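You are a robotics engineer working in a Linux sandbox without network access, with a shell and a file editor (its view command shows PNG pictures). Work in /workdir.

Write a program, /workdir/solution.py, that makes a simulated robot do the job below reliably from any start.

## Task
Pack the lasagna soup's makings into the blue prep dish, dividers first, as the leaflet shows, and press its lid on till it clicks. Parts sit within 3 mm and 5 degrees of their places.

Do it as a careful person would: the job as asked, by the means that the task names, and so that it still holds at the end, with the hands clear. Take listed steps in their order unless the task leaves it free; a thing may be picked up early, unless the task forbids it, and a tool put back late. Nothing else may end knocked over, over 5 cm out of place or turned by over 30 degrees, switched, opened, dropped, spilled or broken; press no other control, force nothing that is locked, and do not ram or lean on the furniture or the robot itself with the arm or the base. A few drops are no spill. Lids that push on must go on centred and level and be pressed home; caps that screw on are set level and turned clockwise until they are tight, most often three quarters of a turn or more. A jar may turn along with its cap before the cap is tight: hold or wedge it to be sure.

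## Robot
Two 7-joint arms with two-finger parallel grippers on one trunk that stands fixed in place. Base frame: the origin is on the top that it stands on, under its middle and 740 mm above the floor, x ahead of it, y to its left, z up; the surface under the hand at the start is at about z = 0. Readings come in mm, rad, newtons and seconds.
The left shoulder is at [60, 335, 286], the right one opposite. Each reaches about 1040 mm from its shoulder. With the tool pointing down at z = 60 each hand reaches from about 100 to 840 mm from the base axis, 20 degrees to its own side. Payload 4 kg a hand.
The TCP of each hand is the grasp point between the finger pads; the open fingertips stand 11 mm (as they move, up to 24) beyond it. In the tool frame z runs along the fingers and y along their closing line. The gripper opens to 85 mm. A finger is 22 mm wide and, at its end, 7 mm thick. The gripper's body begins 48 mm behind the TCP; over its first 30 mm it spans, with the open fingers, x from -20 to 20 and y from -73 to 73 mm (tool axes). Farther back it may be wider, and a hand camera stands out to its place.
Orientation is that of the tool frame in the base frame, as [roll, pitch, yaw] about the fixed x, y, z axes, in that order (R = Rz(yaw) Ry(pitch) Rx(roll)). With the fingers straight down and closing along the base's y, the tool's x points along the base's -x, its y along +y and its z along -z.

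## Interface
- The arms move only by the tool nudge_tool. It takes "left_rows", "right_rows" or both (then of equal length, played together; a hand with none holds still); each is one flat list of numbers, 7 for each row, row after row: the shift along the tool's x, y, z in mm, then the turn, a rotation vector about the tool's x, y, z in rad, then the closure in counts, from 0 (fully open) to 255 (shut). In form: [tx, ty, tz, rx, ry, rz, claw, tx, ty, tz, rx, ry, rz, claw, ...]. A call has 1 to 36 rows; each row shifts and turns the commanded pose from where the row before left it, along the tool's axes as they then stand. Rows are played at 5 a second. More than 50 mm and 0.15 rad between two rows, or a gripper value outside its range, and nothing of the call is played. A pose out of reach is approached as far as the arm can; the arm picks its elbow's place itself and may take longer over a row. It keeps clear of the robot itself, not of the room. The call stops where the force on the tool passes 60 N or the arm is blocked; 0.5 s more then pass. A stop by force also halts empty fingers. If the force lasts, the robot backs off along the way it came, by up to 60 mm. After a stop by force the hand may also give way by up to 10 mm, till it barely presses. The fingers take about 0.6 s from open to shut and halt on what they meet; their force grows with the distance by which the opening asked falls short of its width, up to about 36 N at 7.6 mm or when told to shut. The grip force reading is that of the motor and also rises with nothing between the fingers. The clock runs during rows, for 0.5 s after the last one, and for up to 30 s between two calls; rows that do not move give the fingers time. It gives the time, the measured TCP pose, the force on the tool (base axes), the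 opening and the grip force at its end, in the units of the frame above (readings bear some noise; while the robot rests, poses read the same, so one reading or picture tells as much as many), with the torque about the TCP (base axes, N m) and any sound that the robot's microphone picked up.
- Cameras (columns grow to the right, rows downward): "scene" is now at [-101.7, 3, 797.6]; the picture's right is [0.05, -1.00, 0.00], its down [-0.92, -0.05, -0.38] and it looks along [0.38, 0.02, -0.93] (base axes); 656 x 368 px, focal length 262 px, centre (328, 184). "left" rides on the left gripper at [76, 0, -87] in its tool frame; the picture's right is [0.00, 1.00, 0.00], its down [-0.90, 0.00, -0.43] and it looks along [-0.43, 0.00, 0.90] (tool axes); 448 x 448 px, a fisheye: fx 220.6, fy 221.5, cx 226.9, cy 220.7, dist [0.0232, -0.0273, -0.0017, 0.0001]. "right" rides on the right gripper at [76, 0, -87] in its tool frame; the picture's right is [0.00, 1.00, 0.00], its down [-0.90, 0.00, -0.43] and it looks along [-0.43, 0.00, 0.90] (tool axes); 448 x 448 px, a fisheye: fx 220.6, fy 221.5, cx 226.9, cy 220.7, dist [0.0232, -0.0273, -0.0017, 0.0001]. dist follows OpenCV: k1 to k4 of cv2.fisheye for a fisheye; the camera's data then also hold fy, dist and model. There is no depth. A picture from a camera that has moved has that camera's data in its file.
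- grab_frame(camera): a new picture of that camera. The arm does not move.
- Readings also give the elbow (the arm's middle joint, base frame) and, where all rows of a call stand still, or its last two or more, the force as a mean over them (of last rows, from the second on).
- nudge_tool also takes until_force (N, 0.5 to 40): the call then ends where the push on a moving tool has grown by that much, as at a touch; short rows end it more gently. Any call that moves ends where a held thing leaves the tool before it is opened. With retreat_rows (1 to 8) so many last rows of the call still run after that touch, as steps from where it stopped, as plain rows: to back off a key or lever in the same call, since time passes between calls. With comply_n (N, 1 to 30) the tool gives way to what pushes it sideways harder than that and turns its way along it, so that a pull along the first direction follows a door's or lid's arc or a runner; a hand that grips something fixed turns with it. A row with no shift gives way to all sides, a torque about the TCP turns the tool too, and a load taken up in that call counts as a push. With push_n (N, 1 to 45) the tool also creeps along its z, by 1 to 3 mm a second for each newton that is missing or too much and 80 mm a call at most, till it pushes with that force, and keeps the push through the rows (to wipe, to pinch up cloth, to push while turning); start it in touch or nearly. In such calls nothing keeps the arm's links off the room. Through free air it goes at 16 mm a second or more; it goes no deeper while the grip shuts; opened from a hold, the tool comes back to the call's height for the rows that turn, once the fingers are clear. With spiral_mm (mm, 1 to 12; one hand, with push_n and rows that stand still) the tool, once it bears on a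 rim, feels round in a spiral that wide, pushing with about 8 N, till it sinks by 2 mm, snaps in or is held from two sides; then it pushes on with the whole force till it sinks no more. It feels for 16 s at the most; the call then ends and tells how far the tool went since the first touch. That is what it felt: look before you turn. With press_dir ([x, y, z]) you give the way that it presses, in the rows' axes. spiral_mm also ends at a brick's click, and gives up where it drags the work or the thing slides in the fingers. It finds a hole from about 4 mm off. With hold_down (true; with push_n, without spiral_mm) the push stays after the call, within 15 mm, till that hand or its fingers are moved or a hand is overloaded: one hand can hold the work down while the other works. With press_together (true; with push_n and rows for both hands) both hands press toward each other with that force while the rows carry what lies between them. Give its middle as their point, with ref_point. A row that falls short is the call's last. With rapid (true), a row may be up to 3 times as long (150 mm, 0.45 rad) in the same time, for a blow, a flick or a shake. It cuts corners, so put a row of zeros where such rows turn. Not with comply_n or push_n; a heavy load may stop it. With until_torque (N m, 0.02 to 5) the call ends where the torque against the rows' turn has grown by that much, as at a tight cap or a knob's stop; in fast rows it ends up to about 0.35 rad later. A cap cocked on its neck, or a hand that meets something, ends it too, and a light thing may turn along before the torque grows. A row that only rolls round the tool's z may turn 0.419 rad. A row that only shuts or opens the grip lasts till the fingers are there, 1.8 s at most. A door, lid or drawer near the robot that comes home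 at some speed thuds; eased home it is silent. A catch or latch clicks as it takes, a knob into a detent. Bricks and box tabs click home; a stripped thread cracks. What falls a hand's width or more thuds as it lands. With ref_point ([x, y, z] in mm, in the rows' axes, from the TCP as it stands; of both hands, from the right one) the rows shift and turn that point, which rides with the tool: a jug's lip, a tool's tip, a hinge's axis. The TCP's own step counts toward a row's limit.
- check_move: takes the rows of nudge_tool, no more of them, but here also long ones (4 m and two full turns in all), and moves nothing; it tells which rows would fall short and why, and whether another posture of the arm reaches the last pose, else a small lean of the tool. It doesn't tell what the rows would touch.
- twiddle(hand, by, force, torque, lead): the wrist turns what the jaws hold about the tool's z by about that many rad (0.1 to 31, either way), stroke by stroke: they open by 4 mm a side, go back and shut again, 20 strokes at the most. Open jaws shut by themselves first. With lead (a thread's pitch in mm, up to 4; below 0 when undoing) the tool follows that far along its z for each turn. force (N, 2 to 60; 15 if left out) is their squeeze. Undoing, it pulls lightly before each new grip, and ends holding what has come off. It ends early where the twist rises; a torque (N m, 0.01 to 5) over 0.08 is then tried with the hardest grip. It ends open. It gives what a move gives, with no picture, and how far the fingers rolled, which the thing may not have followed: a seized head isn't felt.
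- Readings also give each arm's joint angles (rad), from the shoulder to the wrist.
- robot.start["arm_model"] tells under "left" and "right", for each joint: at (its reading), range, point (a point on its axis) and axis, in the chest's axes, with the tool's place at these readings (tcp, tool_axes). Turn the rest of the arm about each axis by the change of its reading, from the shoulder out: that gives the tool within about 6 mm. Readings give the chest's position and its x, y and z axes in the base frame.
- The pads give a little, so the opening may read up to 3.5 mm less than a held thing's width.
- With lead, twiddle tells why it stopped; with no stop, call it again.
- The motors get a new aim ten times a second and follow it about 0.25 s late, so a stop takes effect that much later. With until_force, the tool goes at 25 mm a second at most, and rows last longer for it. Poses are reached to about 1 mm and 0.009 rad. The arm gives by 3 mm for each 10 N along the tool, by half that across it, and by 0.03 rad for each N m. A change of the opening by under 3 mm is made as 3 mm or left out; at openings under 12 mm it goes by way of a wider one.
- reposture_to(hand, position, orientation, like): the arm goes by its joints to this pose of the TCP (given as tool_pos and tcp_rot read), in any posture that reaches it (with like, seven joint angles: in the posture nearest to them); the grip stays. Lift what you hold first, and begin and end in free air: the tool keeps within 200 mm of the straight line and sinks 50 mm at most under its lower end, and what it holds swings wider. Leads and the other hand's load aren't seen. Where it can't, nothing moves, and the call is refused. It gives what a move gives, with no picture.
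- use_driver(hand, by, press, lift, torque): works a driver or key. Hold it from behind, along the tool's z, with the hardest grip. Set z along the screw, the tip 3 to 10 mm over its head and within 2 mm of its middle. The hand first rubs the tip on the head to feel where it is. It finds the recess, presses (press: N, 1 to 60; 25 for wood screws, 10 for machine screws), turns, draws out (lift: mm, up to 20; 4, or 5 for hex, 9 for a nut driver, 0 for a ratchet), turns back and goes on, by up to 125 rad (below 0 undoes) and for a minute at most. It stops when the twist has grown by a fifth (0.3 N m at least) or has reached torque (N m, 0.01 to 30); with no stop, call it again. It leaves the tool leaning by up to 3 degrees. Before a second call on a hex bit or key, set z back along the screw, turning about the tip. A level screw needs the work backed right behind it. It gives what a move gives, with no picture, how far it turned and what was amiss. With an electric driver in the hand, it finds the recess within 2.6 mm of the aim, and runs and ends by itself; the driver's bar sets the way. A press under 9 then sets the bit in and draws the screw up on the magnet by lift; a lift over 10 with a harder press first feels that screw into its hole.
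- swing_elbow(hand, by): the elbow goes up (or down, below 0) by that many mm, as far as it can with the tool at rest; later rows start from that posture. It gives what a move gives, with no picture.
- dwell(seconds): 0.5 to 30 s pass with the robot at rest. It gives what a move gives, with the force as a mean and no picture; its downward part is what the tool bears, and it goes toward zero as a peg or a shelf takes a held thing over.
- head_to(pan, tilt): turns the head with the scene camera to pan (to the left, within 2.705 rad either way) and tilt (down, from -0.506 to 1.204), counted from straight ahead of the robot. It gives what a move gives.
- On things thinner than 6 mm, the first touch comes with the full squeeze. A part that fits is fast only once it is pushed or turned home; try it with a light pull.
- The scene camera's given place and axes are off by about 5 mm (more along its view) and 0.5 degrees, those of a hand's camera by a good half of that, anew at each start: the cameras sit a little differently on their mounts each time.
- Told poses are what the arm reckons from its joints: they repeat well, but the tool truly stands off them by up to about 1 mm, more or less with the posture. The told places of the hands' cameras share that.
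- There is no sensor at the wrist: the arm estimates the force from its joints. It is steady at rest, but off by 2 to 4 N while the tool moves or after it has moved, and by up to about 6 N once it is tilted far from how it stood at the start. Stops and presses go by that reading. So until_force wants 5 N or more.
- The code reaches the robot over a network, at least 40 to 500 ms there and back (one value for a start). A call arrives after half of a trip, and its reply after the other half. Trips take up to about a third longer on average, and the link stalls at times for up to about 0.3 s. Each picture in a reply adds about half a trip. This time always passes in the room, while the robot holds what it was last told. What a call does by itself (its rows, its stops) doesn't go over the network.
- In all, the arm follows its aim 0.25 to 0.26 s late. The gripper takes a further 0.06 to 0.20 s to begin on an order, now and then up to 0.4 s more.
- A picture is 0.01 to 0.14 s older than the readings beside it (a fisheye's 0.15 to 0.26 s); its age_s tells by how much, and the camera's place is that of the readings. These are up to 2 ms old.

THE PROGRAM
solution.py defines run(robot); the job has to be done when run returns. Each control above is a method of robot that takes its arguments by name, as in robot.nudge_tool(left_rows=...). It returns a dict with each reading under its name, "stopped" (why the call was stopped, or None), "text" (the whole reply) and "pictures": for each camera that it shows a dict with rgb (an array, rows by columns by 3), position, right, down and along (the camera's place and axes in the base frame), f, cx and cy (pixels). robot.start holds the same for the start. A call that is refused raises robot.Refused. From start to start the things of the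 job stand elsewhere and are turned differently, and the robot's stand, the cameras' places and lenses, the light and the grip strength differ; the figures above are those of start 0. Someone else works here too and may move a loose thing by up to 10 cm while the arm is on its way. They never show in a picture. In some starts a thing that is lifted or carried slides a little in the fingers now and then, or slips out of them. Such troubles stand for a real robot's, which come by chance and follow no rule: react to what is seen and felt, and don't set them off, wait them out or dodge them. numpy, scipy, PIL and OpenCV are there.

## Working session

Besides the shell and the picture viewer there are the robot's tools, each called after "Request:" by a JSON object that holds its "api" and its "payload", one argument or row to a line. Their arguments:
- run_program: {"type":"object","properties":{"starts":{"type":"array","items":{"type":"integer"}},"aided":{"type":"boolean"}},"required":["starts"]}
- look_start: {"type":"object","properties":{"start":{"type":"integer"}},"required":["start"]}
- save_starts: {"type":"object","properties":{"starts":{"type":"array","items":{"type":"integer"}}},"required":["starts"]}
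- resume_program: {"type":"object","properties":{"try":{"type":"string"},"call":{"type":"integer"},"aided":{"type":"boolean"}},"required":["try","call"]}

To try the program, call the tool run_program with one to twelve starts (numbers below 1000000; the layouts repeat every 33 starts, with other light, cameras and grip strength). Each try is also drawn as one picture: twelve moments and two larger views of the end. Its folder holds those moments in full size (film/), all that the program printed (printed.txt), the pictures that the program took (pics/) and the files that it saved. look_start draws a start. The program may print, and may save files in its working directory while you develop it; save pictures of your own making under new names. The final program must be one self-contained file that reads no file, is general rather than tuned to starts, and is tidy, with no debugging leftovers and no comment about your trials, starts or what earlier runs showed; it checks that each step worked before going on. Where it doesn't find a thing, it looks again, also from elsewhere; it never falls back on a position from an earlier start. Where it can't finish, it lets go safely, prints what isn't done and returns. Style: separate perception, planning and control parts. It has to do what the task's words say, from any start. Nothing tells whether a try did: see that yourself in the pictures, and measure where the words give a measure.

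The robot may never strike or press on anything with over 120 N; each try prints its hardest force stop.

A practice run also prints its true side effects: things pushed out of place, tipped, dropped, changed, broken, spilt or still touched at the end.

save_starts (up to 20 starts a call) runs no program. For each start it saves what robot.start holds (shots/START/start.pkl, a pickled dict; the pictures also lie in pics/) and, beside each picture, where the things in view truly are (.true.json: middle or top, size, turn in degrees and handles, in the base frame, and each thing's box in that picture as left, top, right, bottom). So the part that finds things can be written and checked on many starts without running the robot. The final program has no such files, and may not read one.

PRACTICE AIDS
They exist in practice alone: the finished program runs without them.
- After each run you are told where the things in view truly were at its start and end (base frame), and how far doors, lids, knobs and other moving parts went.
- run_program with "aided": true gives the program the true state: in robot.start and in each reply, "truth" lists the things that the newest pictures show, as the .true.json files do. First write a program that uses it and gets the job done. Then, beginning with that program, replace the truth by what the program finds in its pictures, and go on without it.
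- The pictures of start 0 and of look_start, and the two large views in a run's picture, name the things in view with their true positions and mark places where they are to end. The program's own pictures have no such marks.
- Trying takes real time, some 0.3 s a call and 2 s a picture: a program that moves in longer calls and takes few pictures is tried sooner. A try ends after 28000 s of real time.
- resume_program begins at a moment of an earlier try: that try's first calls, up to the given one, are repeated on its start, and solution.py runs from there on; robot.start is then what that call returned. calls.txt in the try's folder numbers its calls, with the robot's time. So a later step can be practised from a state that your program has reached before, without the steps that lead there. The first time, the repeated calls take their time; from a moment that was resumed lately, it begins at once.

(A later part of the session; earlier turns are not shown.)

```bash
cd /workdir; cat src/a_geometry* src/b_things* src/f_plan*
```

```text
"""Pack the lasagna soup's makings into the blue prep dish and press its lid on.

Parts of this file: geometry, the things of the job, perception, planning, control, the job.
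Lengths are in mm and angles in rad. A pose is a 4 x 4 matrix, in the base frame unless told otherwise.
"""
import itertools
from contextlib import suppress
from dataclasses import dataclass, replace
from functools import cache, cached_property

import cv2
import numpy as np
from scipy import ndimage
from scipy.spatial import ConvexHull
from scipy.spatial.transform import Rotation

# ======================================================================================================
# Geometry
# ======================================================================================================

X, Y, Z = np.eye(3)


def unit(v):
    return v / np.maximum(np.linalg.norm(v, axis=-1, keepdims=True), 1e-12)


def wrap(angle, period=2 * np.pi):
    return (angle + period / 2) % period - period / 2


def rotation(rotvec):
    return cv2.Rodrigues(np.array(rotvec, float))[0]


def rotvec_of(matrix):
    return Rotation.from_matrix(matrix[:3, :3]).as_rotvec()


def pose_of(position=(0, 0, 0), rotvec=(0, 0, 0)):
    pose = np.eye(4)
    pose[:3, :3], pose[:3, 3] = rotation(rotvec), position
    return pose


def flat_pose(x, y, z=0.0, yaw=0.0):
    return pose_of((x, y, z), Z * yaw)


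def inverse(pose):
    out = np.eye(4)
    out[:3, :3] = pose[:3, :3].T
    out[:3, 3] = -out[:3, :3] @ pose[:3, 3]
    return out


def moved(pose, points):
    return np.asarray(points, float) @ pose[:3, :3].T + pose[:3, 3]


def shifted(pose, shift):
    out = pose.copy()
    out[:3, 3] += shift
    return out


def at_height(pose, z):
    return shifted(pose, Z * (z - pose[2, 3]))


def yaw_of(pose):
    return np.arctan2(-pose[0, 1], pose[1, 1])


def tilt_of(pose):
    return np.arccos(np.clip(pose[2, 2], -1, 1))


def apart(a, b):
    """Distance and angle between two poses."""
    return np.linalg.norm(a[:3, 3] - b[:3, 3]), np.linalg.norm(rotvec_of(a[:3, :3].T @ b[:3, :3]))


def box_points(xs, ys, zs):
    return np.array(list(itertools.product(xs, ys, zs)), float)


def ring_points(half_x, half_y, radius, z, per_corner=6):
    """A rounded rectangle, counter-clockwise from above; a circle where the radius is the half size."""
    out = []
    for k, (sx, sy) in enumerate(((1, 1), (-1, 1), (-1, -1), (1, -1))):
        for a in (k + (np.arange(per_corner) + 0.5) / per_corner) * np.pi / 2:
            reach = radius / np.cos(np.pi / 4 / per_corner)
            out.append((sx * (half_x - radius) + reach * np.cos(a), sy * (half_y - radius) + reach * np.sin(a), z))
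    return np.array(out)


def segment_gaps(a0, a1, b0, b1):
    """Shortest distances between segments a and b; the arguments broadcast."""
    da, db, w = a1 - a0, b1 - b0, a0 - b0
    aa, bb, ab = (da * da).sum(-1) + 1e-9, (db * db).sum(-1) + 1e-9, (da * db).sum(-1)
    aw, bw = (da * w).sum(-1), (db * w).sum(-1)
    s = np.clip((ab * bw - bb * aw) / np.maximum(aa * bb - ab * ab, 1e-6), 0, 1)
    t = np.clip((ab * s + bw) / bb, 0, 1)
    s = np.clip((ab * t - aw) / aa, 0, 1)
    return np.linalg.norm(w + s[..., None] * da - t[..., None] * db, axis=-1)


class Solid:
    """A convex body, given by points."""

    def __init__(self, points, planes=None):
        self.points = np.asarray(points, float)
        if planes is None:
            planes = np.unique(np.round(ConvexHull(self.points).equations, 5), axis=0)
        self.planes = planes

    def at(self, pose):
        return Solid(moved(pose, self.points), self.planes @ inverse(pose))

    def gaps(self, points):
        """How far points lie outside (never more than the true distance); below 0 inside."""
        return (points @ self.planes[:, :3].T + self.planes[:, 3]).max(-1)

    def hides(self, eye, points, margin):
        """Whether the body, grown by margin, lies between the eye and each point."""
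        start = self.planes[:, :3] @ eye + self.planes[:, 3] - margin
        slope = (points - eye) @ self.planes[:, :3].T
        with np.errstate(divide="ignore", invalid="ignore"):
            t = -start / slope
        enter = np.where(slope < 0, t, 0).max(-1)
        leave = np.where(slope >= 0, t, 1).min(-1)
        return np.maximum(enter, 0) < np.minimum(leave, 1)


class Backdrop:
    """A body that spoils the edges of whatever is seen in front of it, too."""

    def __init__(self, body):
        self.body = body

    def hides(self, eye, points, margin):
        return self.body.hides(eye, eye + 4 * (points - eye), margin)


class Rod:
    """A segment with a radius."""

    def __init__(self, a, b, radius):
        self.a, self.b, self.radius = np.asarray(a, float), np.asarray(b, float), radius

    def gaps(self, points):
        return segment_gaps(points, points, self.a, self.b) - self.radius

    def hides(self, eye, points, margin):
        return segment_gaps(eye, points, self.a, self.b) < self.radius + margin


# ======================================================================================================
# The things of the job
# ======================================================================================================

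FLOOR, DIVIDER_TOP, RIM = 6.0, 54.0, 58.0  # heights in the dish
PLATE = 5.0  # the height at which the sausages wait
CROSSING = 30.0  # where the dividers cross, along the dish from its middle
SLOT = 24.0  # from the holder's middle to each of its slots
SKIRT, LID_TOP, KNOB = 8.0, 11.0, 34.0  # the lid's inner depth, the height of its plate, its knob's width
SHEET_FOOT, SHEET_TOP = np.array([0, -96.5, 0]), np.array([0, 44.5, 265])  # the leaflet's slope
FULL_TURN, HALF_TURN, ROUND = 2 * np.pi, np.pi, 0.0


def block(length, width, height, x=0.0, y=0.0, z=0.0):
    return Solid(box_points((x - length / 2, x + length / 2), (y - width / 2, y + width / 2), (z, z + height)))


def frustum(foot_radius, top_radius, low, high):
    return Solid(np.vstack([ring_points(r, r, r, z, 4) for r, z in ((foot_radius, low), (top_radius, high))]))


@dataclass(eq=False)
class Thing:
    """A thing's frame lies under its middle, with x along it. The dish's x points to its small compartments."""
    name: str
    shape: str
    size: tuple
    period: float  # it looks the same after this turn
    place: np.ndarray = None  # its pose in the dish, as the leaflet shows it
    solids: list = None
    rest: float = 0.0  # the height of its underside where it waits
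    pose: np.ndarray = None  # where it was last seen
    sided: bool = False  # whether it is known which way round it stands
    packed: bool = False
    lost: bool = False  # it is somewhere near `pose`, any way up
    first_pose: np.ndarray = None
    attempts: int = 0  # to take it

    def __post_init__(self):
        self.solids = self.solids or [block(*self.size)]

    @property
    def is_divider(self):
        return self.shape in ("long", "short")

    @property
    def middle(self):
        return pose_of(Z * self.size[2] / 2)

    @property
    def corners(self):
        return np.vstack([solid.points for solid in self.solids])

    def bodies(self, pose=None):
        return [solid.at(self.pose if pose is None else pose) for solid in self.solids]

    def spun(self, pose, rotvec):
        return pose @ self.middle @ pose_of(rotvec=rotvec) @ inverse(self.middle)

    def righted(self, pose):
        """Of the poses that look like `pose`, the most upright one, with its y as level as can be."""
        axis, count = (Z, 360) if self.period == ROUND else (X, {"sausage": 360, "noodles": 2}.get(self.shape, 1))
        return max((self.spun(pose, axis * FULL_TURN * k / count) for k in range(count)), key=lambda p: p[2, 2] - abs(p[2, 1]))

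    def nearest_alike(self, pose, to):
        """Of the poses that look like `pose`, the one that is turned most like `to`."""
        turn = yaw_of(inverse(pose) @ to)
        return pose @ flat_pose(0, 0, 0, turn - wrap(turn, self.period) if self.period else turn)


class Kit:
    """All things of the job; `parts` go into the dish in this order."""

    def __init__(self):
        walls = [block(220, 5, RIM, y=y) for y in (-77.5, 77.5)] + [block(5, 160, RIM, x=x) for x in (-107.5, 107.5)]
        stand = np.array([end + X * x for end in (SHEET_FOOT, SHEET_TOP, -SHEET_FOOT) for x in (-210, 210)])
        tub = [frustum(23, 27.5, 0, 42)]
        link = [Solid(np.vstack([ring_points(r, r, r, way * x, 3)[:, [2, 0, 1]] + 14 * Z
                                 for x, r in ((41, 13.7), (50, 10.5), (54.5, 4)) for way in (-1, 1)]))]
        self.dish = Thing("prep dish", "dish", (220, 160, RIM), FULL_TURN, solids=walls)
        self.leaflet = Thing("leaflet", "leaflet", (420, 193, 265), FULL_TURN, solids=[Solid(stand)])
        self.holder = Thing("divider holder", "holder", (100, 84, 20), FULL_TURN)
        self.parts = [
            Thing("long divider", "long", (209, 4, 48), FULL_TURN, flat_pose(0, 0, FLOOR), rest=FLOOR),
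            Thing("short divider", "short", (149, 4, 48), HALF_TURN, flat_pose(CROSSING, 0, FLOOR, np.pi / 2), rest=FLOOR),
            Thing("first sausage", "sausage", (109, 29, 28), HALF_TURN, flat_pose(-38, 54, FLOOR), link, PLATE),
            Thing("second sausage", "sausage", (109, 29, 28), HALF_TURN, flat_pose(-38, 22, FLOOR), link, PLATE),
            Thing("noodle bundle", "noodles", (114, 50, 26), HALF_TURN, flat_pose(-38, -38, FLOOR)),
            Thing("onion tub", "onion", (55, 55, 42), ROUND, flat_pose(68, 38, FLOOR, -np.pi / 4), tub),
            Thing("spinach tub", "spinach", (55, 55, 42), ROUND, flat_pose(68, -38, FLOOR, np.pi / 4), tub)]
        self.lid = Thing("lid", "lid", (229, 169, 33), HALF_TURN, flat_pose(0, 0, RIM - SKIRT),
                         [block(229, 169, LID_TOP), frustum(KNOB / 2, KNOB / 2, LID_TOP, 33)])
        self.things = [self.leaflet, self.dish, self.holder, *self.parts, self.lid]

    def known(self, but=()):
        return [thing for thing in self.things if thing.pose is not None and not thing.lost and thing not in but]

    def goal(self, part):
        return self.dish.pose @ part.place

    def filled_dish(self):
        return [self.dish, *(thing for thing in self.things if thing.packed)]

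    def twins(self, thing):
        return [part for part in self.parts if part.shape == thing.shape and part is not thing and not part.packed]

    def in_dish(self, part):
        """Where a part's middle is in the dish's frame; None if it is not in or over the dish."""
        middle = (inverse(self.dish.pose) @ part.pose @ part.middle)[:3, 3]
        return middle if (np.abs(middle[:2]) < np.array(self.dish.size[:2]) / 2).all() else None

    def lies_well(self, part):
        """Whether a part stands upright, as it does when it waits or is packed."""
        return tilt_of(part.pose) < 1e-3 and part.pose[2, 3] < FLOOR + 1

    def in_own_compartment(self, part):
        """Whether a part lies well within the compartment, or a divider within the grooves, that it belongs in."""
        middle = self.in_dish(part)
        if middle is None or not self.lies_well(part):
            return False
        if part.is_divider:
            distance, angle = apart(part.nearest_alike(part.pose, self.goal(part)), self.goal(part))
            return distance < 6 and angle < 0.05
        return ((middle[:2] - [CROSSING, 0]) * (part.place[:2, 3] - [CROSSING, 0]) > 0).all()

    def overlap(self, part, pose):
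        """How deep a part in a pose would reach into the table or into a thing that is sure to be there."""
        corners = moved(pose, part.corners)
        points = np.vstack([corners, (corners[:, None] + corners).reshape(-1, 3) / 2])
        sure = [near for near in self.known([part]) if near.packed or near is self.leaflet or near.shape == part.shape]
        return -min([corners[:, 2].min(), *(body.gaps(points).min() for near in sure for body in near.bodies())])

    def rest_on(self, part, pose):
        """Note a part that was found lying anyhow. Where it is about flat on a known level, it is taken to lie on it."""
        part.pose, part.lost = pose, False
        x, y, z = (pose @ part.middle)[:3, 3]
        levels = [0.0] + [PLATE] * (part.shape == "sausage") + [FLOOR] * part.is_divider
        levels = levels if self.in_dish(part) is None else [FLOOR]
        for roll in (0, np.pi / 2, -np.pi / 2) if part.is_divider else [0]:
            upright, half = part.spun(pose, X * roll), part.size[1 if roll else 2] / 2
            level = min(levels, key=lambda level: abs(level + half - z))
            if abs(level + half - z) < 4 and tilt_of(upright) < (0.16 if part.period == ROUND or part.is_divider else 0.07):
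                part.pose = part.spun(flat_pose(x, y, level + half - part.size[2] / 2, yaw_of(upright)), -X * roll)
                part.rest = level

    def note(self, thing, pose):
        """Note where a thing is seen. What is packed goes along with the dish."""
        if thing is self.dish and thing.pose is not None:
            pose = replace(thing, period=HALF_TURN).nearest_alike(pose, thing.pose)
            for part in self.things:
                if part.packed:
                    part.pose = pose @ inverse(thing.pose) @ part.pose
        if thing is self.holder:
            for divider, side in zip(self.parts, (SLOT, -SLOT)):
                divider.pose = pose @ flat_pose(0, side, divider.rest)
        thing.pose, thing.lost = pose, False
        thing.first_pose = pose if thing.first_pose is None else thing.first_pose

# ======================================================================================================
# Planning: grips, postures and routes
# ======================================================================================================

CARRY = 135.0  # the TCP's height between things
PARKED = np.array([0.2, -0.2, 0.0, 0.65, 0.0, 1.3])  # the hand stands high over its own side
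TWISTS = np.array([0.0, -0.35, 0.35, -0.8, 0.8, -1.2, 1.2])
SLOPE_DRIFT = 18.0  # per rad of slope, how far the underside of a thing moves on as it comes to lie flat
HANDOVER_OPENING = 44.0
PAD_GIVE = 1.0  # how far a dragged part stays behind the pads
PITCHES = (0.0, -0.15, 0.15, -0.3, 0.3, -0.45, 0.45, -0.6, 0.6)


@dataclass(frozen=True)
class Handling:
    """How a shape is taken: always across its y, from above."""
    width: float  # between the pads
    opening: float  # on the way down to it
    squeeze: float  # the opening asked while it is held
    tips: float  # the fingertips' height over its underside
    offsets: tuple = (0.0,)  # where along its x it may be taken
    lowest_tips: float = 0.0  # in the dish the fingertips must stay this high, for want of room beside it
    pitches: tuple = PITCHES  # how far the tool may lean along it
    slope: float = 0.0  # it is let go with one end lower by this angle


HANDLING = {
    "long": Handling(4, 30, 0, 26, (0, -25, 50, -50)),
    "short": Handling(4, 30, 0, 28, (30, -30, 42, -42)),
< truncated lines 346-432 >
...Z * (depth - tips[0, 2]))
        if lean_of(part.pose @ grip) < 1.05 and moved(part.pose @ grip, tips)[:, 2].min() > lowest:
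            grips.append(grip)
            costs.append(2 * lean_of(part.pose @ grip) + 2.5 * max(lean_of(grip) - 0.6, 0)
                         + clasp.depths.index(depth) + 0.3 * clasp.offsets.index(offset))
    return np.array(grips).reshape(-1, 4, 4), np.array(costs)


def release_pose(part, goal, grip):
    """Where the tool lets a part go: with the part on its place, or as near over it as the fingers get."""
    handling = HANDLING[part.shape]
    tool = goal @ pose_of(-X * SLOPE_DRIFT * handling.slope, -Y * handling.slope) @ grip
    lean = abs(tool[2, 0])
    lowest_tips = DIVIDER_TOP - 4 if part.period == ROUND and lean > 0.1 else handling.lowest_tips
    tips = (tool @ [0, 0, fingertip(handling.width), 1])[2] - 11 * lean
    return shifted(tool, Z * max(lowest_tips - tips, 0))


def ready_pose(part, target, grip):
    """The tool straight over `target`, with the part just clear of the dish's rim."""
    underside = moved(target @ inverse(grip), part.solids[0].points)[:, 2].min()
    return shifted(target, Z * (RIM + 7 - underside))


def threading(part, target, grip):
    """Tool poses that lead a divider into its grooves: one corner dips in, feels for its wall, and the other follows."""
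    goal, way = target @ inverse(grip), np.sign(grip[0, 3]) or 1.0
    hinge, tilt = pose_of((way * part.size[0] / 2, 0, 11)), way * 16 / part.size[0]
    steps = ((-2.5, RIM + 4, tilt), (-2.5, RIM - 11, tilt), (2.5, RIM - 11, tilt), (1.2, RIM - 15, 0), (0.8, FLOOR - 2, 0))
    return [goal @ pose_of((way * along, 0, height - FLOOR)) @ hinge @ pose_of(rotvec=Y * pitch) @ inverse(hinge) @ grip
            for along, height, pitch in steps]


def dragging(part, target, by_wall):
    """Where, in the target's frame, pads that press on a part have to go in turn to drag it to the target.

    They end a little too far, for they give. A sausage is kept sliding to and fro along itself, lest it roll.
    With `by_wall`, the part is first squared up against the wall that stands that far along y.
    """
    here = (inverse(target) @ part.pose @ part.middle)[:2, 3]
    path = [here]
    for y in (by_wall, 0.0) if by_wall else [0.0]:
        count = int(np.ceil(abs(y - here[1]) / 2.5))
        if part.shape != "sausage":
            path += [np.array([0, y])] * bool(y)
        elif abs(y - here[1]) > 1.2:
            path += [np.array([6 * (-1) ** k, here[1] + (y - here[1]) * min((k + 0.5) / count, 1)]) for k in range(count + 1)]
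        here = path[-1]
    return [*path, np.clip(-here, -PAD_GIVE, PAD_GIVE)]


def wall_beside(part, place):
    """How far along its y a part has to go from its place to bear on the nearest wall or divider."""
    sides = np.sign(place[1, 3]) * np.array([2 + part.size[1] / 2 - 1.5, 75 - part.size[1] / 2 + 1.5]) - place[1, 3]
    return min(sides, key=abs) * place[1, 1]


def load_balls(part, grip):
    """Balls in the tool frame along the edges of a held part."""
    length, width, height = part.size
    xs, ys = (np.linspace(-side / 2, side / 2, int(side // 40) + 2) for side in (length, width))
    points = moved(inverse(grip), box_points(xs, ys, (4, height - 4)))
    return np.column_stack([points, np.full(len(points), 4.0)])


class Planner:
    """Finds postures and routes that keep clear of the robot, the table and all that is known to stand on it."""

    def __init__(self, arms, kit, posture_of):
        self.arms, self.kit, self.posture_of = arms, kit, posture_of

    def parked(self, hand):
        return np.append(PARKED, np.clip(self.posture_of(hand)[6], -2.6, 2.6))

    def clearance(self, hand, postures, balls, idle=None, ignore=()):
        """For each posture, the room left around the arm and `balls`; `idle` is the other arm's posture."""
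        arm = self.arms[hand]
        tools, joints, _ = arm.forward(postures)
        spots = [(a + s * (b - a), r) for a, b, r in links(joints) for s in (0.25, 0.5, 0.75, 1.0)]
        centres = np.concatenate([np.stack([c for c, _ in spots], 1),
                                  balls[:, :3] @ tools[:, :3, :3].transpose(0, 2, 1) + tools[:, None, :3, 3]], 1)
        radii = np.concatenate([[r for _, r in spots], balls[:, 3]])
        room = centres[..., 2] + 4

        idle_tool, idle_joints, _ = self.arms[other(hand)].forward(self.posture_of(other(hand)) if idle is None else idle)
        rods = [Rod(*link) for link in links(idle_joints[0])] + [Rod(idle_joints[0, 6], idle_tool[0, :3, 3], 100)]
        for rod in (*rods, self.arms[other(hand)].pedestal, *TRUNK):
            room = np.minimum(room, rod.gaps(centres) - 6)
        room[:, 4:] = np.minimum(room[:, 4:], arm.pedestal.gaps(centres[:, 4:]) - 6)

        for thing in self.kit.known(ignore):
            near = np.linalg.norm(centres - thing.pose[:3, 3], axis=-1) < np.linalg.norm(thing.size) + 130
            for body in thing.bodies():
                room[near] = np.minimum(room[near], body.gaps(centres[near]) - (12 if thing is self.kit.leaflet else 0))
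        if self.kit.leaflet.pose is not None:  # a wall may stand right behind it
            room[:, 3:] = np.minimum(room[:, 3:], 115 - moved(inverse(self.kit.leaflet.pose), centres[:, 3:])[..., 1])
        return (room - radii).min(1)

    def postures_for(self, hand, highs, lows, balls, ignore=()):
        """Postures at the high poses (poses by twists) from which the tool can go straight to the low ones, and their costs."""
        arm, count = self.arms[hand], len(lows)
        highs, lows = np.repeat(highs, len(TWISTS), 0), np.repeat(lows, len(TWISTS), 0)
        high, usable = arm.solve(highs, np.tile(TWISTS, count))
        costs = np.full(len(lows), np.inf)
        if usable.any():
            low, arrived = arm.refine(high[usable], lows[usable])
            room, play = np.inf, np.inf
            for postures in (high[usable], (high[usable] + low) / 2, (high[usable] + 4 * low) / 5, low):
                room = np.minimum(room, self.clearance(hand, postures, balls, self.parked(other(hand)), ignore))
                play = np.minimum(play, np.minimum(arm.play(postures), postures[:, 3] - 0.2))
            cost = 0.6 * np.abs(low[:, 2]) + 8 * np.maximum(0.22 - play, 0) + 0.1 * np.maximum(20 - room, 0)
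            costs[usable] = np.where(arrived & (room > -1) & (play > 0.05), cost, np.inf)
        return high.reshape(count, -1, 7), costs.reshape(count, -1)

    def effort(self, hand, postures):
        """The cost of bringing an arm to postures, and the other one out of its way."""
        return 0.15 * (np.abs(postures - self.posture_of(hand)).max(-1)
                       + np.abs(self.parked(other(hand)) - self.posture_of(other(hand))).max())

    def stands(self, highs, lows, costs, hands, balls, ignore):
        """(hand, index of the pose, posture) to bring a hand to one of the high poses, the best first."""
        options = []
        for hand in hands if len(lows) else ():
            postures, cost = self.postures_for(hand, highs, lows, balls, ignore)
            cost = cost + self.effort(hand, postures) + np.reshape(costs, (-1, 1))
            options += [(cost[i, k] + 0.5 * rank, hand, i, postures[i, k]) for i in range(len(lows))
                        for rank, k in enumerate(np.argsort(cost[i])[:3]) if np.isfinite(cost[i, k])]
        return [option for _, *option in sorted(options, key=lambda option: option[0])]

    def plans(self, part):
        """Ways to take a part that lies well, with which it can be brought to its place; the best first."""
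        handling, (grips, awkward) = HANDLING[part.shape], grips_for(part)
        opening = handling.opening if self.kit.in_dish(part) is None else handling.width + 8
        sources = [part.pose @ flat_pose(0, 0, 0, a) for a in np.arange(0, 6, part.period or np.pi / 6)]
        picks = np.array([source @ grip for grip in grips for source in sources])
        puts = np.array([release_pose(part, self.kit.dish.pose @ place, grip) for grip in grips for place in places_for(part)])
        options = []
        for hand in HANDS:
            first, first_cost = self.postures_for(hand, overhead(picks), picks, hand_balls(opening), [part])
            last, last_cost = self.postures_for(hand, overhead(puts), puts, hand_balls(handling.width + 4), [part, *self.kit.filled_dish()])
            first, last = (q.reshape(len(grips), -1, 7) for q in (first, last))
            costs = awkward[:, None, None] + last_cost.reshape(len(grips), 1, -1) \
                + (first_cost.reshape(len(grips), -1) + self.effort(hand, first))[:, :, None] \
                + 0.15 * np.abs(first[:, :, None] - last[:, None]).max(-1)
            for g, s in itertools.product(range(len(grips)), range(len(sources))):
                table = costs[g, s * len(TWISTS):(s + 1) * len(TWISTS)].min(1)
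                options.append((table.min(), Plan(hand, grips[g], sources[s], first[g, s * len(TWISTS) + table.argmin()], opening)))
        return [plan for cost, plan in sorted(options, key=lambda option: option[0]) if np.isfinite(cost)]

    def free_spots(self, part, near):
        """Places on the table, among the things of the job, that have room for a part; the best first."""
        firsts = [thing for thing in self.kit.things if thing.first_pose is not None]
        among = ConvexHull([thing.first_pose[:2, 3] for thing in firsts]).equations
        spots = box_points(np.arange(200, 620, 30), np.arange(-420, 421, 30), [5])
        bodies = [block(*thing.size).at(thing.pose) for thing in self.kit.known([part])] \
            + [block(190, 180, 12).at(thing.first_pose) for thing in firsts if thing.shape == "sausage"]
        room = np.min([body.gaps(spots) for body in bodies], 0)
        costs = 3 * np.maximum(max(part.size) / 2 + 45 - room, 0) + 0.3 * np.linalg.norm(spots[:, :2] - near, axis=1) \
            + 0.3 * np.abs(np.linalg.norm(spots, axis=1) - 430) + np.maximum(spots[:, :2] @ among[:, :2].T + among[:, 2], 0).max(1)
        return spots[np.argsort(costs), :2]

    def resting_poses(self, part, grip, gap, near):
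        """Poses in which to set a held part down on a free spot, as upright as the tool can lean."""
        attitude = pose_of(rotvec=unit(np.cross(Z, grip[:3, 2])) * max(lean_of(grip) - 0.85, 0)) @ inverse(part.middle)
        balls = hand_balls(gap)
        lowest = min(moved(attitude, part.corners)[:, 2].min(), (moved(attitude @ grip, balls[:, :3])[:, 2] - balls[:, 3]).min())
        return np.array([flat_pose(*spot, -lowest, yaw) @ attitude for spot in self.free_spots(part, near)[:12:3] for yaw in ALL_ROUND])

    def roomier(self, part):
        """A flat pose near the part's own, with more room beside it for the fingers."""
        bodies = [body for thing in self.kit.known([part]) for body in thing.bodies()]
        here = flat_pose(*(part.pose @ part.middle)[:2, 3], 0, yaw_of(self.kit.dish.pose if part.period == ROUND else part.pose))
        shifts = box_points(np.arange(-24, 25, 3), np.arange(-24, 25, 3), [0]) @ here[:3, :3].T

        def room(points, share=1.0):
            return np.min([body.gaps(points + share * shifts[:, None]).min(1) for body in bodies], 0)
        corners, reach = moved(part.pose, part.corners), part.size[2 if part.is_divider else 1] / 2
        sides = box_points([0], (-reach, reach), [0]) if part.period else circle(reach, 0, 4)
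        free = np.minimum(room(corners), room(corners, 0.5)) > min(room(corners, 0.0).min(), 0) - 1
        gain = np.minimum(room(moved(here, sides) + Z * corners[:, 2].mean()), 24) - 0.05 * np.linalg.norm(shifts, axis=1)
        return shifted(here, shifts[np.argmax(np.where(free, gain, -np.inf))])

    def meetings(self, part, giver, held):
        """(the part's pose, the other hand's grip, both postures) to hand a divider over in the air, the best first."""
        taker, inwards = other(giver), -np.sign(self.arms[giver].shoulder[1])
        giving, taking = hand_balls(OPEN), hand_balls(HANDOVER_OPENING)
        spot = [*self.free_spots(part, (400, 0))[0], 210]
        poses = np.array([pose_of(spot, turn) @ inverse(part.middle) for turn in Rotation.random(600, random_state=0).as_rotvec()])
        options = []
        for grip in grips_for(part)[0]:
            between = np.linalg.norm(moved(held, giving[:, :3])[:, None] - moved(grip, taking[:, :3]), axis=2)
            room = (between - giving[:, 3:] - taking[:, 3]).min()
            gives, takes = (poses @ held)[:, :3, 2], (poses @ grip)[:, :3, 2]
            some = poses[(gives[:, 2] < 0.1) & (takes[:, 2] < 0.1) & (gives[:, 1] * inwards > 0.3) & (takes[:, 1] * inwards < -0.3)]
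            if room > 0 and lean_of(grip) < 0.01 and len(some):
                first, first_cost = self.postures_for(giver, backed_off(some @ held, 60), some @ held, giving, [part])
                last, last_cost = self.postures_for(taker, backed_off(some @ grip, 110), some @ grip, taking, [part])
                options += [(a.min() + b.min() - 0.1 * min(room, 25), pose, grip, p[a.argmin()], q[b.argmin()])
                            for pose, p, a, q, b in zip(some, first, first_cost, last, last_cost)]
        return [option for cost, *option in sorted(options, key=lambda option: option[0]) if np.isfinite(cost)]

    def routes(self, hand, goal, balls, ignore=()):
        """Yield lists of postures that lead the arm to `goal` with room to spare, the shortest first."""
        arm, start = self.arms[hand], self.posture_of(hand)
        needed = min(15.0, self.clearance(hand, np.array([start, goal]), balls, ignore=ignore).min() - 2)
        lifts = [np.array([0, -up, 0, fold, 0, up - fold, 0]) for up, fold in
                 ((0.12, 0), (0.25, 0), (0.3, 0.25), (0.45, 0), (0.5, 0.4), (0.7, 0.3), (0.35, -0.35), (0.6, -0.6))]
        ways = [[], [np.append(start[:6], goal[6])], [np.append(goal[:6], start[6])]]
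        for lift in lifts:
            ways += [[(start + goal) / 2 + lift], [start + lift], [goal + lift], [start + lift, goal + lift]]
        ways = [np.array([start, *way, goal]) for way in ways]
        for way in sorted(ways, key=lambda way: np.abs(np.diff(way, axis=0)).max(1).sum() + 0.3 * len(way)):
            path = np.vstack([np.linspace(a, b, int(np.abs(b - a).max() / 0.04) + 2) for a, b in zip(way, way[1:])])
            if arm.play(way[1:]).min() > 0.03 and self.clearance(hand, path, balls, ignore=ignore).min() >= needed:
                yield [stop for a, b in zip(way, way[1:]) for stop in self.legs(arm, a, b)]

    def legs(self, arm, start, end):
        """Split a joint move into legs on which the tool strays little from the straight line."""
        tcp = arm.forward(np.linspace(start, end, 12))[0][:, :3, 3]
        if segment_gaps(tcp, tcp, tcp[0], tcp[-1]).max() < 130 and tcp[:, 2].min() > min(tcp[0, 2], tcp[-1, 2]) - 30:
            return [end]
        return self.legs(arm, start, (start + end) / 2) + self.legs(arm, (start + end) / 2, end)
```

```bash
cd /workdir; cat src/h_job*
```

```text
# ======================================================================================================
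# The job
# ======================================================================================================

TRIES = 10
LOOKOUTS = [(330, 230), (330, -230), (150, 400), (150, 60), (200, -400), (520, 400), (520, -400), (560, 0), (720, 100)]
WELL_PLACED, PLACED, WELL_TURNED = 2.2, 2.8, np.radians(3.5)  # as measured, with a margin for the measure's error


@dataclass
class Load:
    """A part in a hand."""
    part: Thing
    hand: str
    grip: np.ndarray  # the tool's pose in the part's frame
    fingers: Handling | Clasp
    source: np.ndarray = None  # where it may be put back
    place: np.ndarray = None  # its pose in the dish, the way round that suits the arm


class Job:
    def __init__(self, robot):
        self.kit, self.body = Kit(), Body(robot)
        self.planner = Planner(self.body.arms, self.kit, self.body.posture)
        self.eyes = Eyes(self.body, self.kit, robot.start["pictures"])
        self.load = None

    def do(self):
        self.survey()
        self.insist(self.inspect_dish, self.kit.dish)
        for part in self.kit.parts:
            self.insist(self.pack, part)
        self.insist(self.close, self.kit.lid)

    def insist(self, step, thing):
        """Repeat a step till it works."""
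        for _ in range(TRIES):
            try:
                return step(thing)
            except Setback as setback:
                print(f"{thing.name}: {setback}")
                self.let_go()
        raise Unfinished(f"too many setbacks with the {thing.name}")

    # ---- Getting about

    def travel(self, hand, posture):
        """Bring an arm to a posture by the first route that the robot accepts; False where there is none."""
        balls, carried = hand_balls(min(self.body.gap(hand), OPEN)), []
        if self.load and self.load.hand == hand:
            balls, carried = np.vstack([balls, load_balls(self.load.part, self.load.grip)]), [self.load.part]
        for refusals in range(4):
            if np.abs(posture - self.body.posture(hand)).max() < 0.01:
                return True
            route = next(itertools.islice(self.planner.routes(hand, posture, balls, carried), refusals, None), None)
            if route is None:
                break
            if all(self.body.swing(hand, stop) for stop in route):
                return True
        return False

    def park(self, hand):
        parked = self.planner.parked(hand)
        if np.abs(parked - self.body.posture(hand))[[1, 3, 5]].max() > 0.1:
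            self.body.rise(hand, CARRY)
            self.travel(hand, parked)

    def bring(self, hand, posture):
        """Bring an arm to a posture, with the other one out of its way."""
        self.body.rise(hand, CARRY)
        self.park(other(hand))
        return self.travel(hand, posture)

    def stand(self, highs, lows, gap, costs=0.0, hands=HANDS, ignore=()):
        """Bring a hand to one of the high poses, from which it can go on to the low one; gives the hand and the index."""
        for hand, index, posture in self.planner.stands(highs, lows, costs, hands, hand_balls(gap), ignore)[:6]:
            if self.bring(hand, posture):
                return hand, index
        raise Setback("no hand gets there")

    def hover(self, poses, costs=0.0):
        """Bring the load over one of the poses of the tool; gives its index."""
        load = self.load
        return self.stand(overhead(poses), np.array(poses), load.fingers.width + 4, costs, [load.hand],
                          [load.part, *self.kit.filled_dish()])[1]

    # ---- Looking

    def survey(self):
        for hand in (*HANDS, HANDS[0]):
            self.park(hand)
        self.body.turn_head(0.0, 1.05)
        self.eyes.search([thing for thing in self.kit.things if not thing.is_divider], [self.eyes.look("scene"), *self.eyes.first_views])
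        if self.kit.leaflet.pose is None:
            self.eyes.search([self.kit.leaflet], [self.examine(flat_pose(330, 0), 400)])

    def examine(self, spot, height, turns=12):
        """A view of a spot from above, by whichever hand gets there most easily, in one of so many even turns."""
        leans = [(yaw_of(spot) + FULL_TURN * k / turns, lean) for k in range(turns) for lean in (0.0, -0.3, 0.3, -0.6)]
        poses = np.array([tool_pose([*spot[:2, 3], 0], *lean) @ pose_of((-45, 0, -height)) for lean in leans])
        hand, _ = self.stand(poses, poses, OPEN, [4 * abs(lean) for _, lean in leans])
        self.body.grip(hand, OPEN)
        self.body.settle()
        return self.eyes.look(hand)

    def views_of(self, spots, height):
        """Yield views of those of the spots that a hand gets to."""
        for spot in spots:
            with suppress(Setback):
                yield self.examine(spot, height)

    def overviews(self, last):
        """Yield views of the whole table, beginning where a thing was last."""
        spots = [flat_pose(*spot) for spot in LOOKOUTS]
        if last is not None:
            spots.sort(key=lambda spot: apart(spot, last)[0])
            yield from self.views_of([last], 260)
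        for hand in HANDS:
            self.park(hand)
        yield self.eyes.look("scene")
        yield from self.views_of(spots, 330)

    def find(self, part):
        """Look for a part, any way up: around where it was, then all over the table. A doubtful sighting counts last."""
        last, tried, sightings = part.pose, [], []
        for view in self.overviews(last):
            spots = self.eyes.suspects(part, view)[:3]
            if last is not None:
                spots = sorted([*spots, at_height(last, 0)], key=lambda spot: apart(spot, at_height(last, 0))[0] or 110)
            for spot in spots:
                if all(apart(spot, done)[0] > 40 for done in tried):
                    tried.append(spot)
                    sightings += filter(None, [self.locate(part, spot)])
                merit, pose = max(sightings, key=lambda sighting: sighting[0], default=(0.0, None))
                if merit > max(0.75 - 0.05 * len(tried), GLIMPSED):
                    return self.kit.rest_on(part, pose)
        if not sightings:
            raise Unfinished(f"the {part.name} is nowhere to be seen")
        self.kit.rest_on(part, max(sightings, key=lambda sighting: sighting[0])[1])

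    def locate(self, part, spot):
        """Look at a spot from three sides; gives (merit, pose) if the part lies there."""
        views = list(self.views_of([shifted(spot, offset) for offset in circle(60, 0, 3)], 180))
        if views and apart(spot, self.kit.dish.pose)[0] < 130:
            self.eyes.follow(self.kit.dish, min(views, key=lambda view: apart(view.pose, self.kit.dish.pose)[0]))
        return self.eyes.locate(part, views, spot) if len(views) > 1 else None

    def inspect_dish(self, dish):
        """Measure the dish and learn which way round it stands; gives the view of it."""
        overviews = self.overviews(dish.pose)
        for _ in range(6):
            before = dish.pose
            view = None if before is None else self.examine(before, 160, 4)
            if view is None or not self.eyes.follow(dish, view):
                if not any(self.eyes.search([dish], [view]) for view in overviews):
                    raise Unfinished("the dish is nowhere to be seen")
            elif apart(dish.pose, before)[0] < 40 and self.eyes.orient(dish, view):
                return view
        raise Setback("it cannot be made out")

    # ---- Taking

    def fetch(self, part):
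        """Get a part into a hand, held as it is to go into the dish."""
        for _ in range(6):
            part.attempts += 1
            if part.pose is None or part.lost:
                self.find(part)
            with suppress(Moved):
                plan = self.approach(part) if self.kit.lies_well(part) and part.attempts % 5 else None
                if plan:
                    return self.take(part, plan, self.confirm(part, plan.hand, plan.source))
                self.rescue(part)
                if part.is_divider:
                    return self.hand_over()
                self.set_down()
        raise Setback("it does not stay where it was seen")

    def confirm(self, part, hand, expected):
        """The pose of a part that lies well, as the hand over it sees it; it has to be about the expected one."""
        self.body.settle()
        view = self.eyes.look(hand)
        part.lost = not (self.eyes.follow(part, view) and self.eyes.orient(part, view))
        pose = part.nearest_alike(part.pose, expected)
        distance, angle = apart(pose, expected)
        if part.lost or distance > 20 or angle > 0.2:
            raise Moved("it is not where it was seen")
        return pose

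    def approach(self, part):
        """Bring a hand over a part, by the best plan that the robot can follow; None where there is none."""
        for plan in self.planner.plans(part)[:10]:
            if self.bring(plan.hand, plan.posture):
                self.body.grip(plan.hand, plan.opening)
                if self.body.can_reach(plan.hand, plan.source @ plan.grip):
                    return plan
        return None

    def take(self, part, plan, source):
        """Go down to a part, make sure that it is between the fingers, grip and lift it."""
        body, hand, target = self.body, plan.hand, source @ plan.grip
        body.line(hand, at_height(target, body.aim[hand][2, 3]))
        seen = self.eyes.measure(part, self.eyes.look(hand), source) if body.feel(hand, target) else None
        if seen is None or apart(seen, source)[0] > 5:
            body.rise(hand, CARRY)
            raise Moved("it is not between the fingers")
        part.pose = source = at_height(seen, source[2, 3])
        if apart(source @ plan.grip, body.tool(hand))[0] > 1:
            body.line(hand, source @ plan.grip)
        self.lift(Load(part, hand, plan.grip, HANDLING[part.shape], source if self.kit.in_dish(part) is None else None))

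    def lift(self, load, height=CARRY):
        self.body.grip(load.hand, load.fingers.squeeze)
        self.load = load
        self.check_grip()
        self.body.rise(load.hand, height)
        self.check_grip()

    def holds(self):
        """Whether the load is still in the fingers. If not, it is noted as lost under the hand."""
        load, gap = self.load, self.body.gap(self.load.hand)
        if max(load.fingers.squeeze + 1.5, load.fingers.width - 5) < gap < load.fingers.width + 4:
            return True
        self.load, load.part.lost = None, True
        load.part.pose = flat_pose(*(self.body.tool(load.hand) @ inverse(load.grip))[:2, 3])
        self.body.grip(load.hand, min(gap + 6, OPEN))
        return False

    def check_grip(self):
        if not self.holds():
            raise Setback("it is not in the fingers")

    def release(self):
        body, load, self.load = self.body, self.load, None
        load.part.pose = body.tool(load.hand) @ inverse(load.grip)
        body.grip(load.hand, body.gap(load.hand) + (12 if load.part.is_divider else 4))
        body.rise(load.hand, CARRY)

    # ---- Things that lie awkwardly

    def rescue(self, part):
        """Take a part in whichever way a hand gets to it. Where none does, drag it clear for the next try."""
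        body = self.body
        for clasp in CLASPS[part.shape]:
            grips, costs = loose_grips(part, clasp)
            picks = part.pose @ grips
            try:
                hand, index = self.stand(backed_off(picks, 110), picks, clasp.opening, costs, ignore=[part])
            except Setback:
                continue
            body.grip(hand, clasp.opening)
            if self.kit.lies_well(part):
                picks = self.confirm(part, hand, part.pose) @ grips
            body.line(hand, backed_off(picks[index], 70))
            body.feel(hand, picks[index])
            if apart(body.tool(hand), picks[index])[0] > 3:
                body.line(hand, backed_off(picks[index], 110))
                break
            return self.lift(Load(part, hand, grips[index], clasp), CARRY + 40)
        part.lost = True
        self.drag(part, self.planner.roomier(part))
        raise Setback("there was no room for the fingers")

    def set_down(self):
        """Put the load back where it was, or else on a free spot, as upright as can be."""
        body, load = self.body, self.load
        poses = list(self.planner.resting_poses(load.part, load.grip, load.fingers.width + 4, body.tool(load.hand)[:2, 3]))
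        costs = [9.0] * len(poses)
        if load.source is not None:
            poses, costs = [*poses, load.source], [*costs, 0.0]
        pose = poses[self.hover(np.array(poses) @ load.grip, costs)]
        self.check_grip()
        body.line(load.hand, at_height(pose @ load.grip, body.aim[load.hand][2, 3]))
        body.feel(load.hand, shifted(pose @ load.grip, -Z))
        self.release()
        self.kit.rest_on(load.part, pose)
        load.part.lost = not self.kit.lies_well(load.part)

    def hand_over(self):
        """Let the other hand take the held divider by its top, unless it is held by it."""
        body, load, part = self.body, self.load, self.load.part
        if lean_of(load.grip) < 0.7:
            return
        giver, taker = load.hand, other(load.hand)
        for pose, grip, giving, taking in self.planner.meetings(part, giver, load.grip)[:6]:
            if self.bring(giver, giving) and body.line(giver, pose @ load.grip):
                self.check_grip()
                part.pose = pose
                body.grip(taker, HANDOVER_OPENING)
                if self.travel(taker, taking) and body.feel(taker, pose @ grip):
                    break
                body.line(taker, backed_off(body.aim[taker], 110))
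        else:
            raise Setback("the hands do not meet")
        body.grip(taker, HANDLING[part.shape].squeeze)
        self.load = Load(part, taker, grip, HANDLING[part.shape])
        body.grip(giver, load.fingers.width + 24)
        body.line(giver, backed_off(body.aim[giver], 70))
        self.check_grip()

    def drag(self, part, target, by_wall=0.0):
        """Press on a part with the fingers shut and drag it to the target; gives the hand."""
        body, heights = self.body, np.arange(0.0, 160)
        above = at_height(part.pose @ part.middle, 0)[:3, 3] + heights[:, None] * Z
        top = heights[np.min([solid.gaps(above) for solid in part.bodies()], 0) < 0.5].max()
        path = [at_height(target @ flat_pose(*stop), top - 5 + fingertip(0)) for stop in dragging(part, target, by_wall)]
        turns = np.array([tool_pose((0, 0, 0), turn) for turn in (np.pi / 2, -np.pi / 2, 0, np.pi)])
        hand, index = self.stand(overhead(path[0] @ turns), path[0] @ turns, 0, [0, 0, 2, 2], ignore=[part, *self.kit.filled_dish()])
        body.grip(hand, 0)
        body.line(hand, overhead([path[0] @ turns[index]])[0])
        if body.feel(hand, shifted(path[0] @ turns[index], Z * 8)):
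            for stop in path:
                body.line(hand, stop @ turns[index], 3.0)
        body.rise(hand, CARRY)
        return hand

    # ---- Putting into the dish

    def carry(self, part):
        """Take a part and bring it over the dish."""
        self.fetch(part)
        load, places = self.load, places_for(part)
        load.place = places[self.hover([release_pose(part, self.kit.dish.pose @ place, load.grip) for place in places])]

    def line_up(self):
        """Bring the load just over its place, going by pictures of it and of the dish; gives where to let it go."""
        body, load, dish = self.body, self.load, self.kit.dish
        for _ in range(7):
            body.settle()
            self.check_grip()
            view = self.eyes.look(load.hand)
            grip = self.eyes.measure_grip(load.part, view, load.grip)
            if grip is None:
                raise Setback("it has shifted in the fingers")
            load.grip = grip
            if not self.eyes.follow(dish, view, load) and not self.eyes.search([dish], [view, self.eyes.look("scene")]):
                raise Setback("the dish is not to be seen")
            target = release_pose(load.part, dish.pose @ load.place, grip)
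            near = ready_pose(load.part, target, grip)
            distance, angle = apart(near, body.tool(load.hand))
            if distance < 2.0 and angle < 0.015:
                return target
            distance = apart(at_height(near, 0), at_height(body.tool(load.hand), 0))[0]
            if distance > 12 or angle > 0.1:
                body.rise(load.hand, CARRY)
            if distance > 25 or angle > 0.25:
                self.hover([target])
            elif not (body.line(load.hand, at_height(near, body.aim[load.hand][2, 3])) and body.feel(load.hand, near)):
                raise Setback("something is in the way over the dish")
        raise Setback("it does not come to lie over its place")

    def lower(self, beyond):
        """Lower the load to where it is let go, and feel `beyond` that for the dish."""
        body, hand = self.body, self.load.hand
        for _ in range(3):
            target = self.line_up()
            body.line(hand, at_height(target, body.aim[hand][2, 3]))
            body.feel(hand, shifted(target, -Z * beyond))
            if body.tool(hand)[2, 3] < target[2, 3] + 3.5:
                return
            body.rise(hand, CARRY)
        raise Setback("it does not go in")

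    def thread(self):
        """Slide the held divider down its grooves to the dish's floor."""
        body, load = self.body, self.load
        for _ in range(4):
            target = self.line_up()
            *steps, last = threading(load.part, target, load.grip)
            if all(body.feel(load.hand, step) for step in steps):
                body.feel(load.hand, last, FIRM)
            self.check_grip()
            if body.tool(load.hand)[2, 3] < target[2, 3] + 2.5:
                return
            self.square()
        raise Setback("it does not go in")

    def square(self):
        """Press the held divider's lower edge on the dish's rim, so that it sits level in the fingers again."""
        body, load, dish = self.body, self.load, self.kit.dish
        on_rim = dish.pose @ pose_of((0, 77.5, RIM - FLOOR) if load.part.shape == "long" else (77.5, 0, RIM - FLOOR)) @ load.place
        body.rise(load.hand, CARRY + 15)
        body.line(load.hand, at_height(on_rim @ load.grip, CARRY + 15))
        if not body.feel(load.hand, shifted(on_rim @ load.grip, -Z * 9), FIRM):
            load.grip = inverse(on_rim) @ body.tool(load.hand)
        body.line(load.hand, shifted(body.aim[load.hand], Z * 9))

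    def pack(self, part):
        """Bring a part to its place from wherever it is."""
        if part.pose is None or part.lost:
            self.find(part)
        if part.packed or self.kit.in_own_compartment(part):
            part.packed = True
            for neighbour in self.kit.parts[:self.kit.parts.index(part) + 1]:
                if neighbour.shape == part.shape:
                    self.correct(neighbour)
            return
        self.carry(part)
        hand = self.load.hand
        if part.is_divider:
            self.thread()
        else:
            self.lower(0.0 if HANDLING[part.shape].lowest_tips else 2.0)
        self.release()
        part.pose, part.packed = self.kit.goal(part), True
        self.correct(part, hand)

    def misplacement(self, part, view):
        """How far a packed part lies from its place, as a distance and an angle; None if it isn't seen there."""
        seen = self.eyes.measure_in_dish(part, view) if self.eyes.follow(self.kit.dish, view) or part is self.kit.lid else None
        if seen is None:
            return None
        part.pose = part.nearest_alike(seen, self.kit.goal(part))
        return apart(part.pose, self.kit.goal(part))

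    def look_at_place(self, part, hand=None):
        """The misplacement of a packed part, as seen by a hand that is over it, or else from other sides."""
        if hand:
            self.body.grip(hand, OPEN)
        miss = hand and self.misplacement(part, self.eyes.look(hand))
        for height in (130, 200):
            miss = miss or self.misplacement(part, self.examine(self.kit.goal(part), height, 4))
        if not miss:
            part.packed, part.lost = False, True
            raise Setback(f"the {part.name} is not at its place")
        return miss

    def correct(self, part, hand=None):
        """Make sure that a packed part lies at its place; drag it there if need be."""
        for allowed in [WELL_PLACED] * 3 + [PLACED] * 3:
            distance, angle = self.look_at_place(part, hand)
            if distance < (PLACED if part.is_divider else allowed) and angle < WELL_TURNED:
                return
            if part.is_divider:
                break
            goal = self.kit.goal(part) if part.period else at_height(self.kit.dish.pose @ pose_of(part.place[:3, 3]), FLOOR)
            hand = self.drag(part, goal, wall_beside(part, part.place) * (angle > WELL_TURNED))
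        part.packed, part.lost = False, True
        raise Setback(f"the {part.name} stays beside its place")

    def check_contents(self):
        view = self.inspect_dish(self.kit.dish)
        misses = [self.misplacement(part, view) if part.packed else None for part in self.kit.parts]
        for part, miss in zip(self.kit.parts, misses):
            if miss is None or miss[0] > PLACED or miss[1] > WELL_TURNED:
                self.insist(self.pack, part)

    def close(self, lid):
        """Check the dish's contents, set the lid on and press it till it clicks."""
        body = self.body
        if lid.lost:
            self.find(lid)
        if lid.pose is not None and lid.pose[2, 3] > FLOOR:
            self.rescue(lid)
            self.set_down()
        self.check_contents()
        self.carry(lid)
        hand = self.load.hand
        body.heard.clear()
        self.lower(0.0)
        for force in (40.0, 45.0):
            body.press(hand, force)
            if "snap" in body.heard:
                break
        else:
            raise Setback("it does not click")
        self.release()
        lid.pose, lid.packed = self.kit.goal(lid), True
        body.grip(hand, OPEN)

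    # ---- Giving up a try

    def let_go(self):
        """Put down what is held and bring the hands up."""
        body = self.body
        body.settle()
        if self.load and self.holds():
            part = self.load.part
            with suppress(Setback):
                self.set_down()
            if self.load and self.holds():
                body.feel(self.load.hand, at_height(body.aim[self.load.hand], 20))
                self.release()
            part.lost = True
        for hand in HANDS:
            body.rise(hand, CARRY)

    def withdraw(self):
        self.let_go()
        for hand in HANDS:
            self.body.rise(hand, CARRY + 60)


def run(robot):
    job = Job(robot)
    try:
        job.do()
    except (Unfinished, Setback, robot.Refused) as trouble:
        left = [thing.name for thing in (*job.kit.parts, job.kit.lid) if not thing.packed]
        print(f"Not finished: {trouble}. Not in place: {', '.join(left)}.")
    else:
        print("All is packed and the lid is on.")
    job.withdraw()
```

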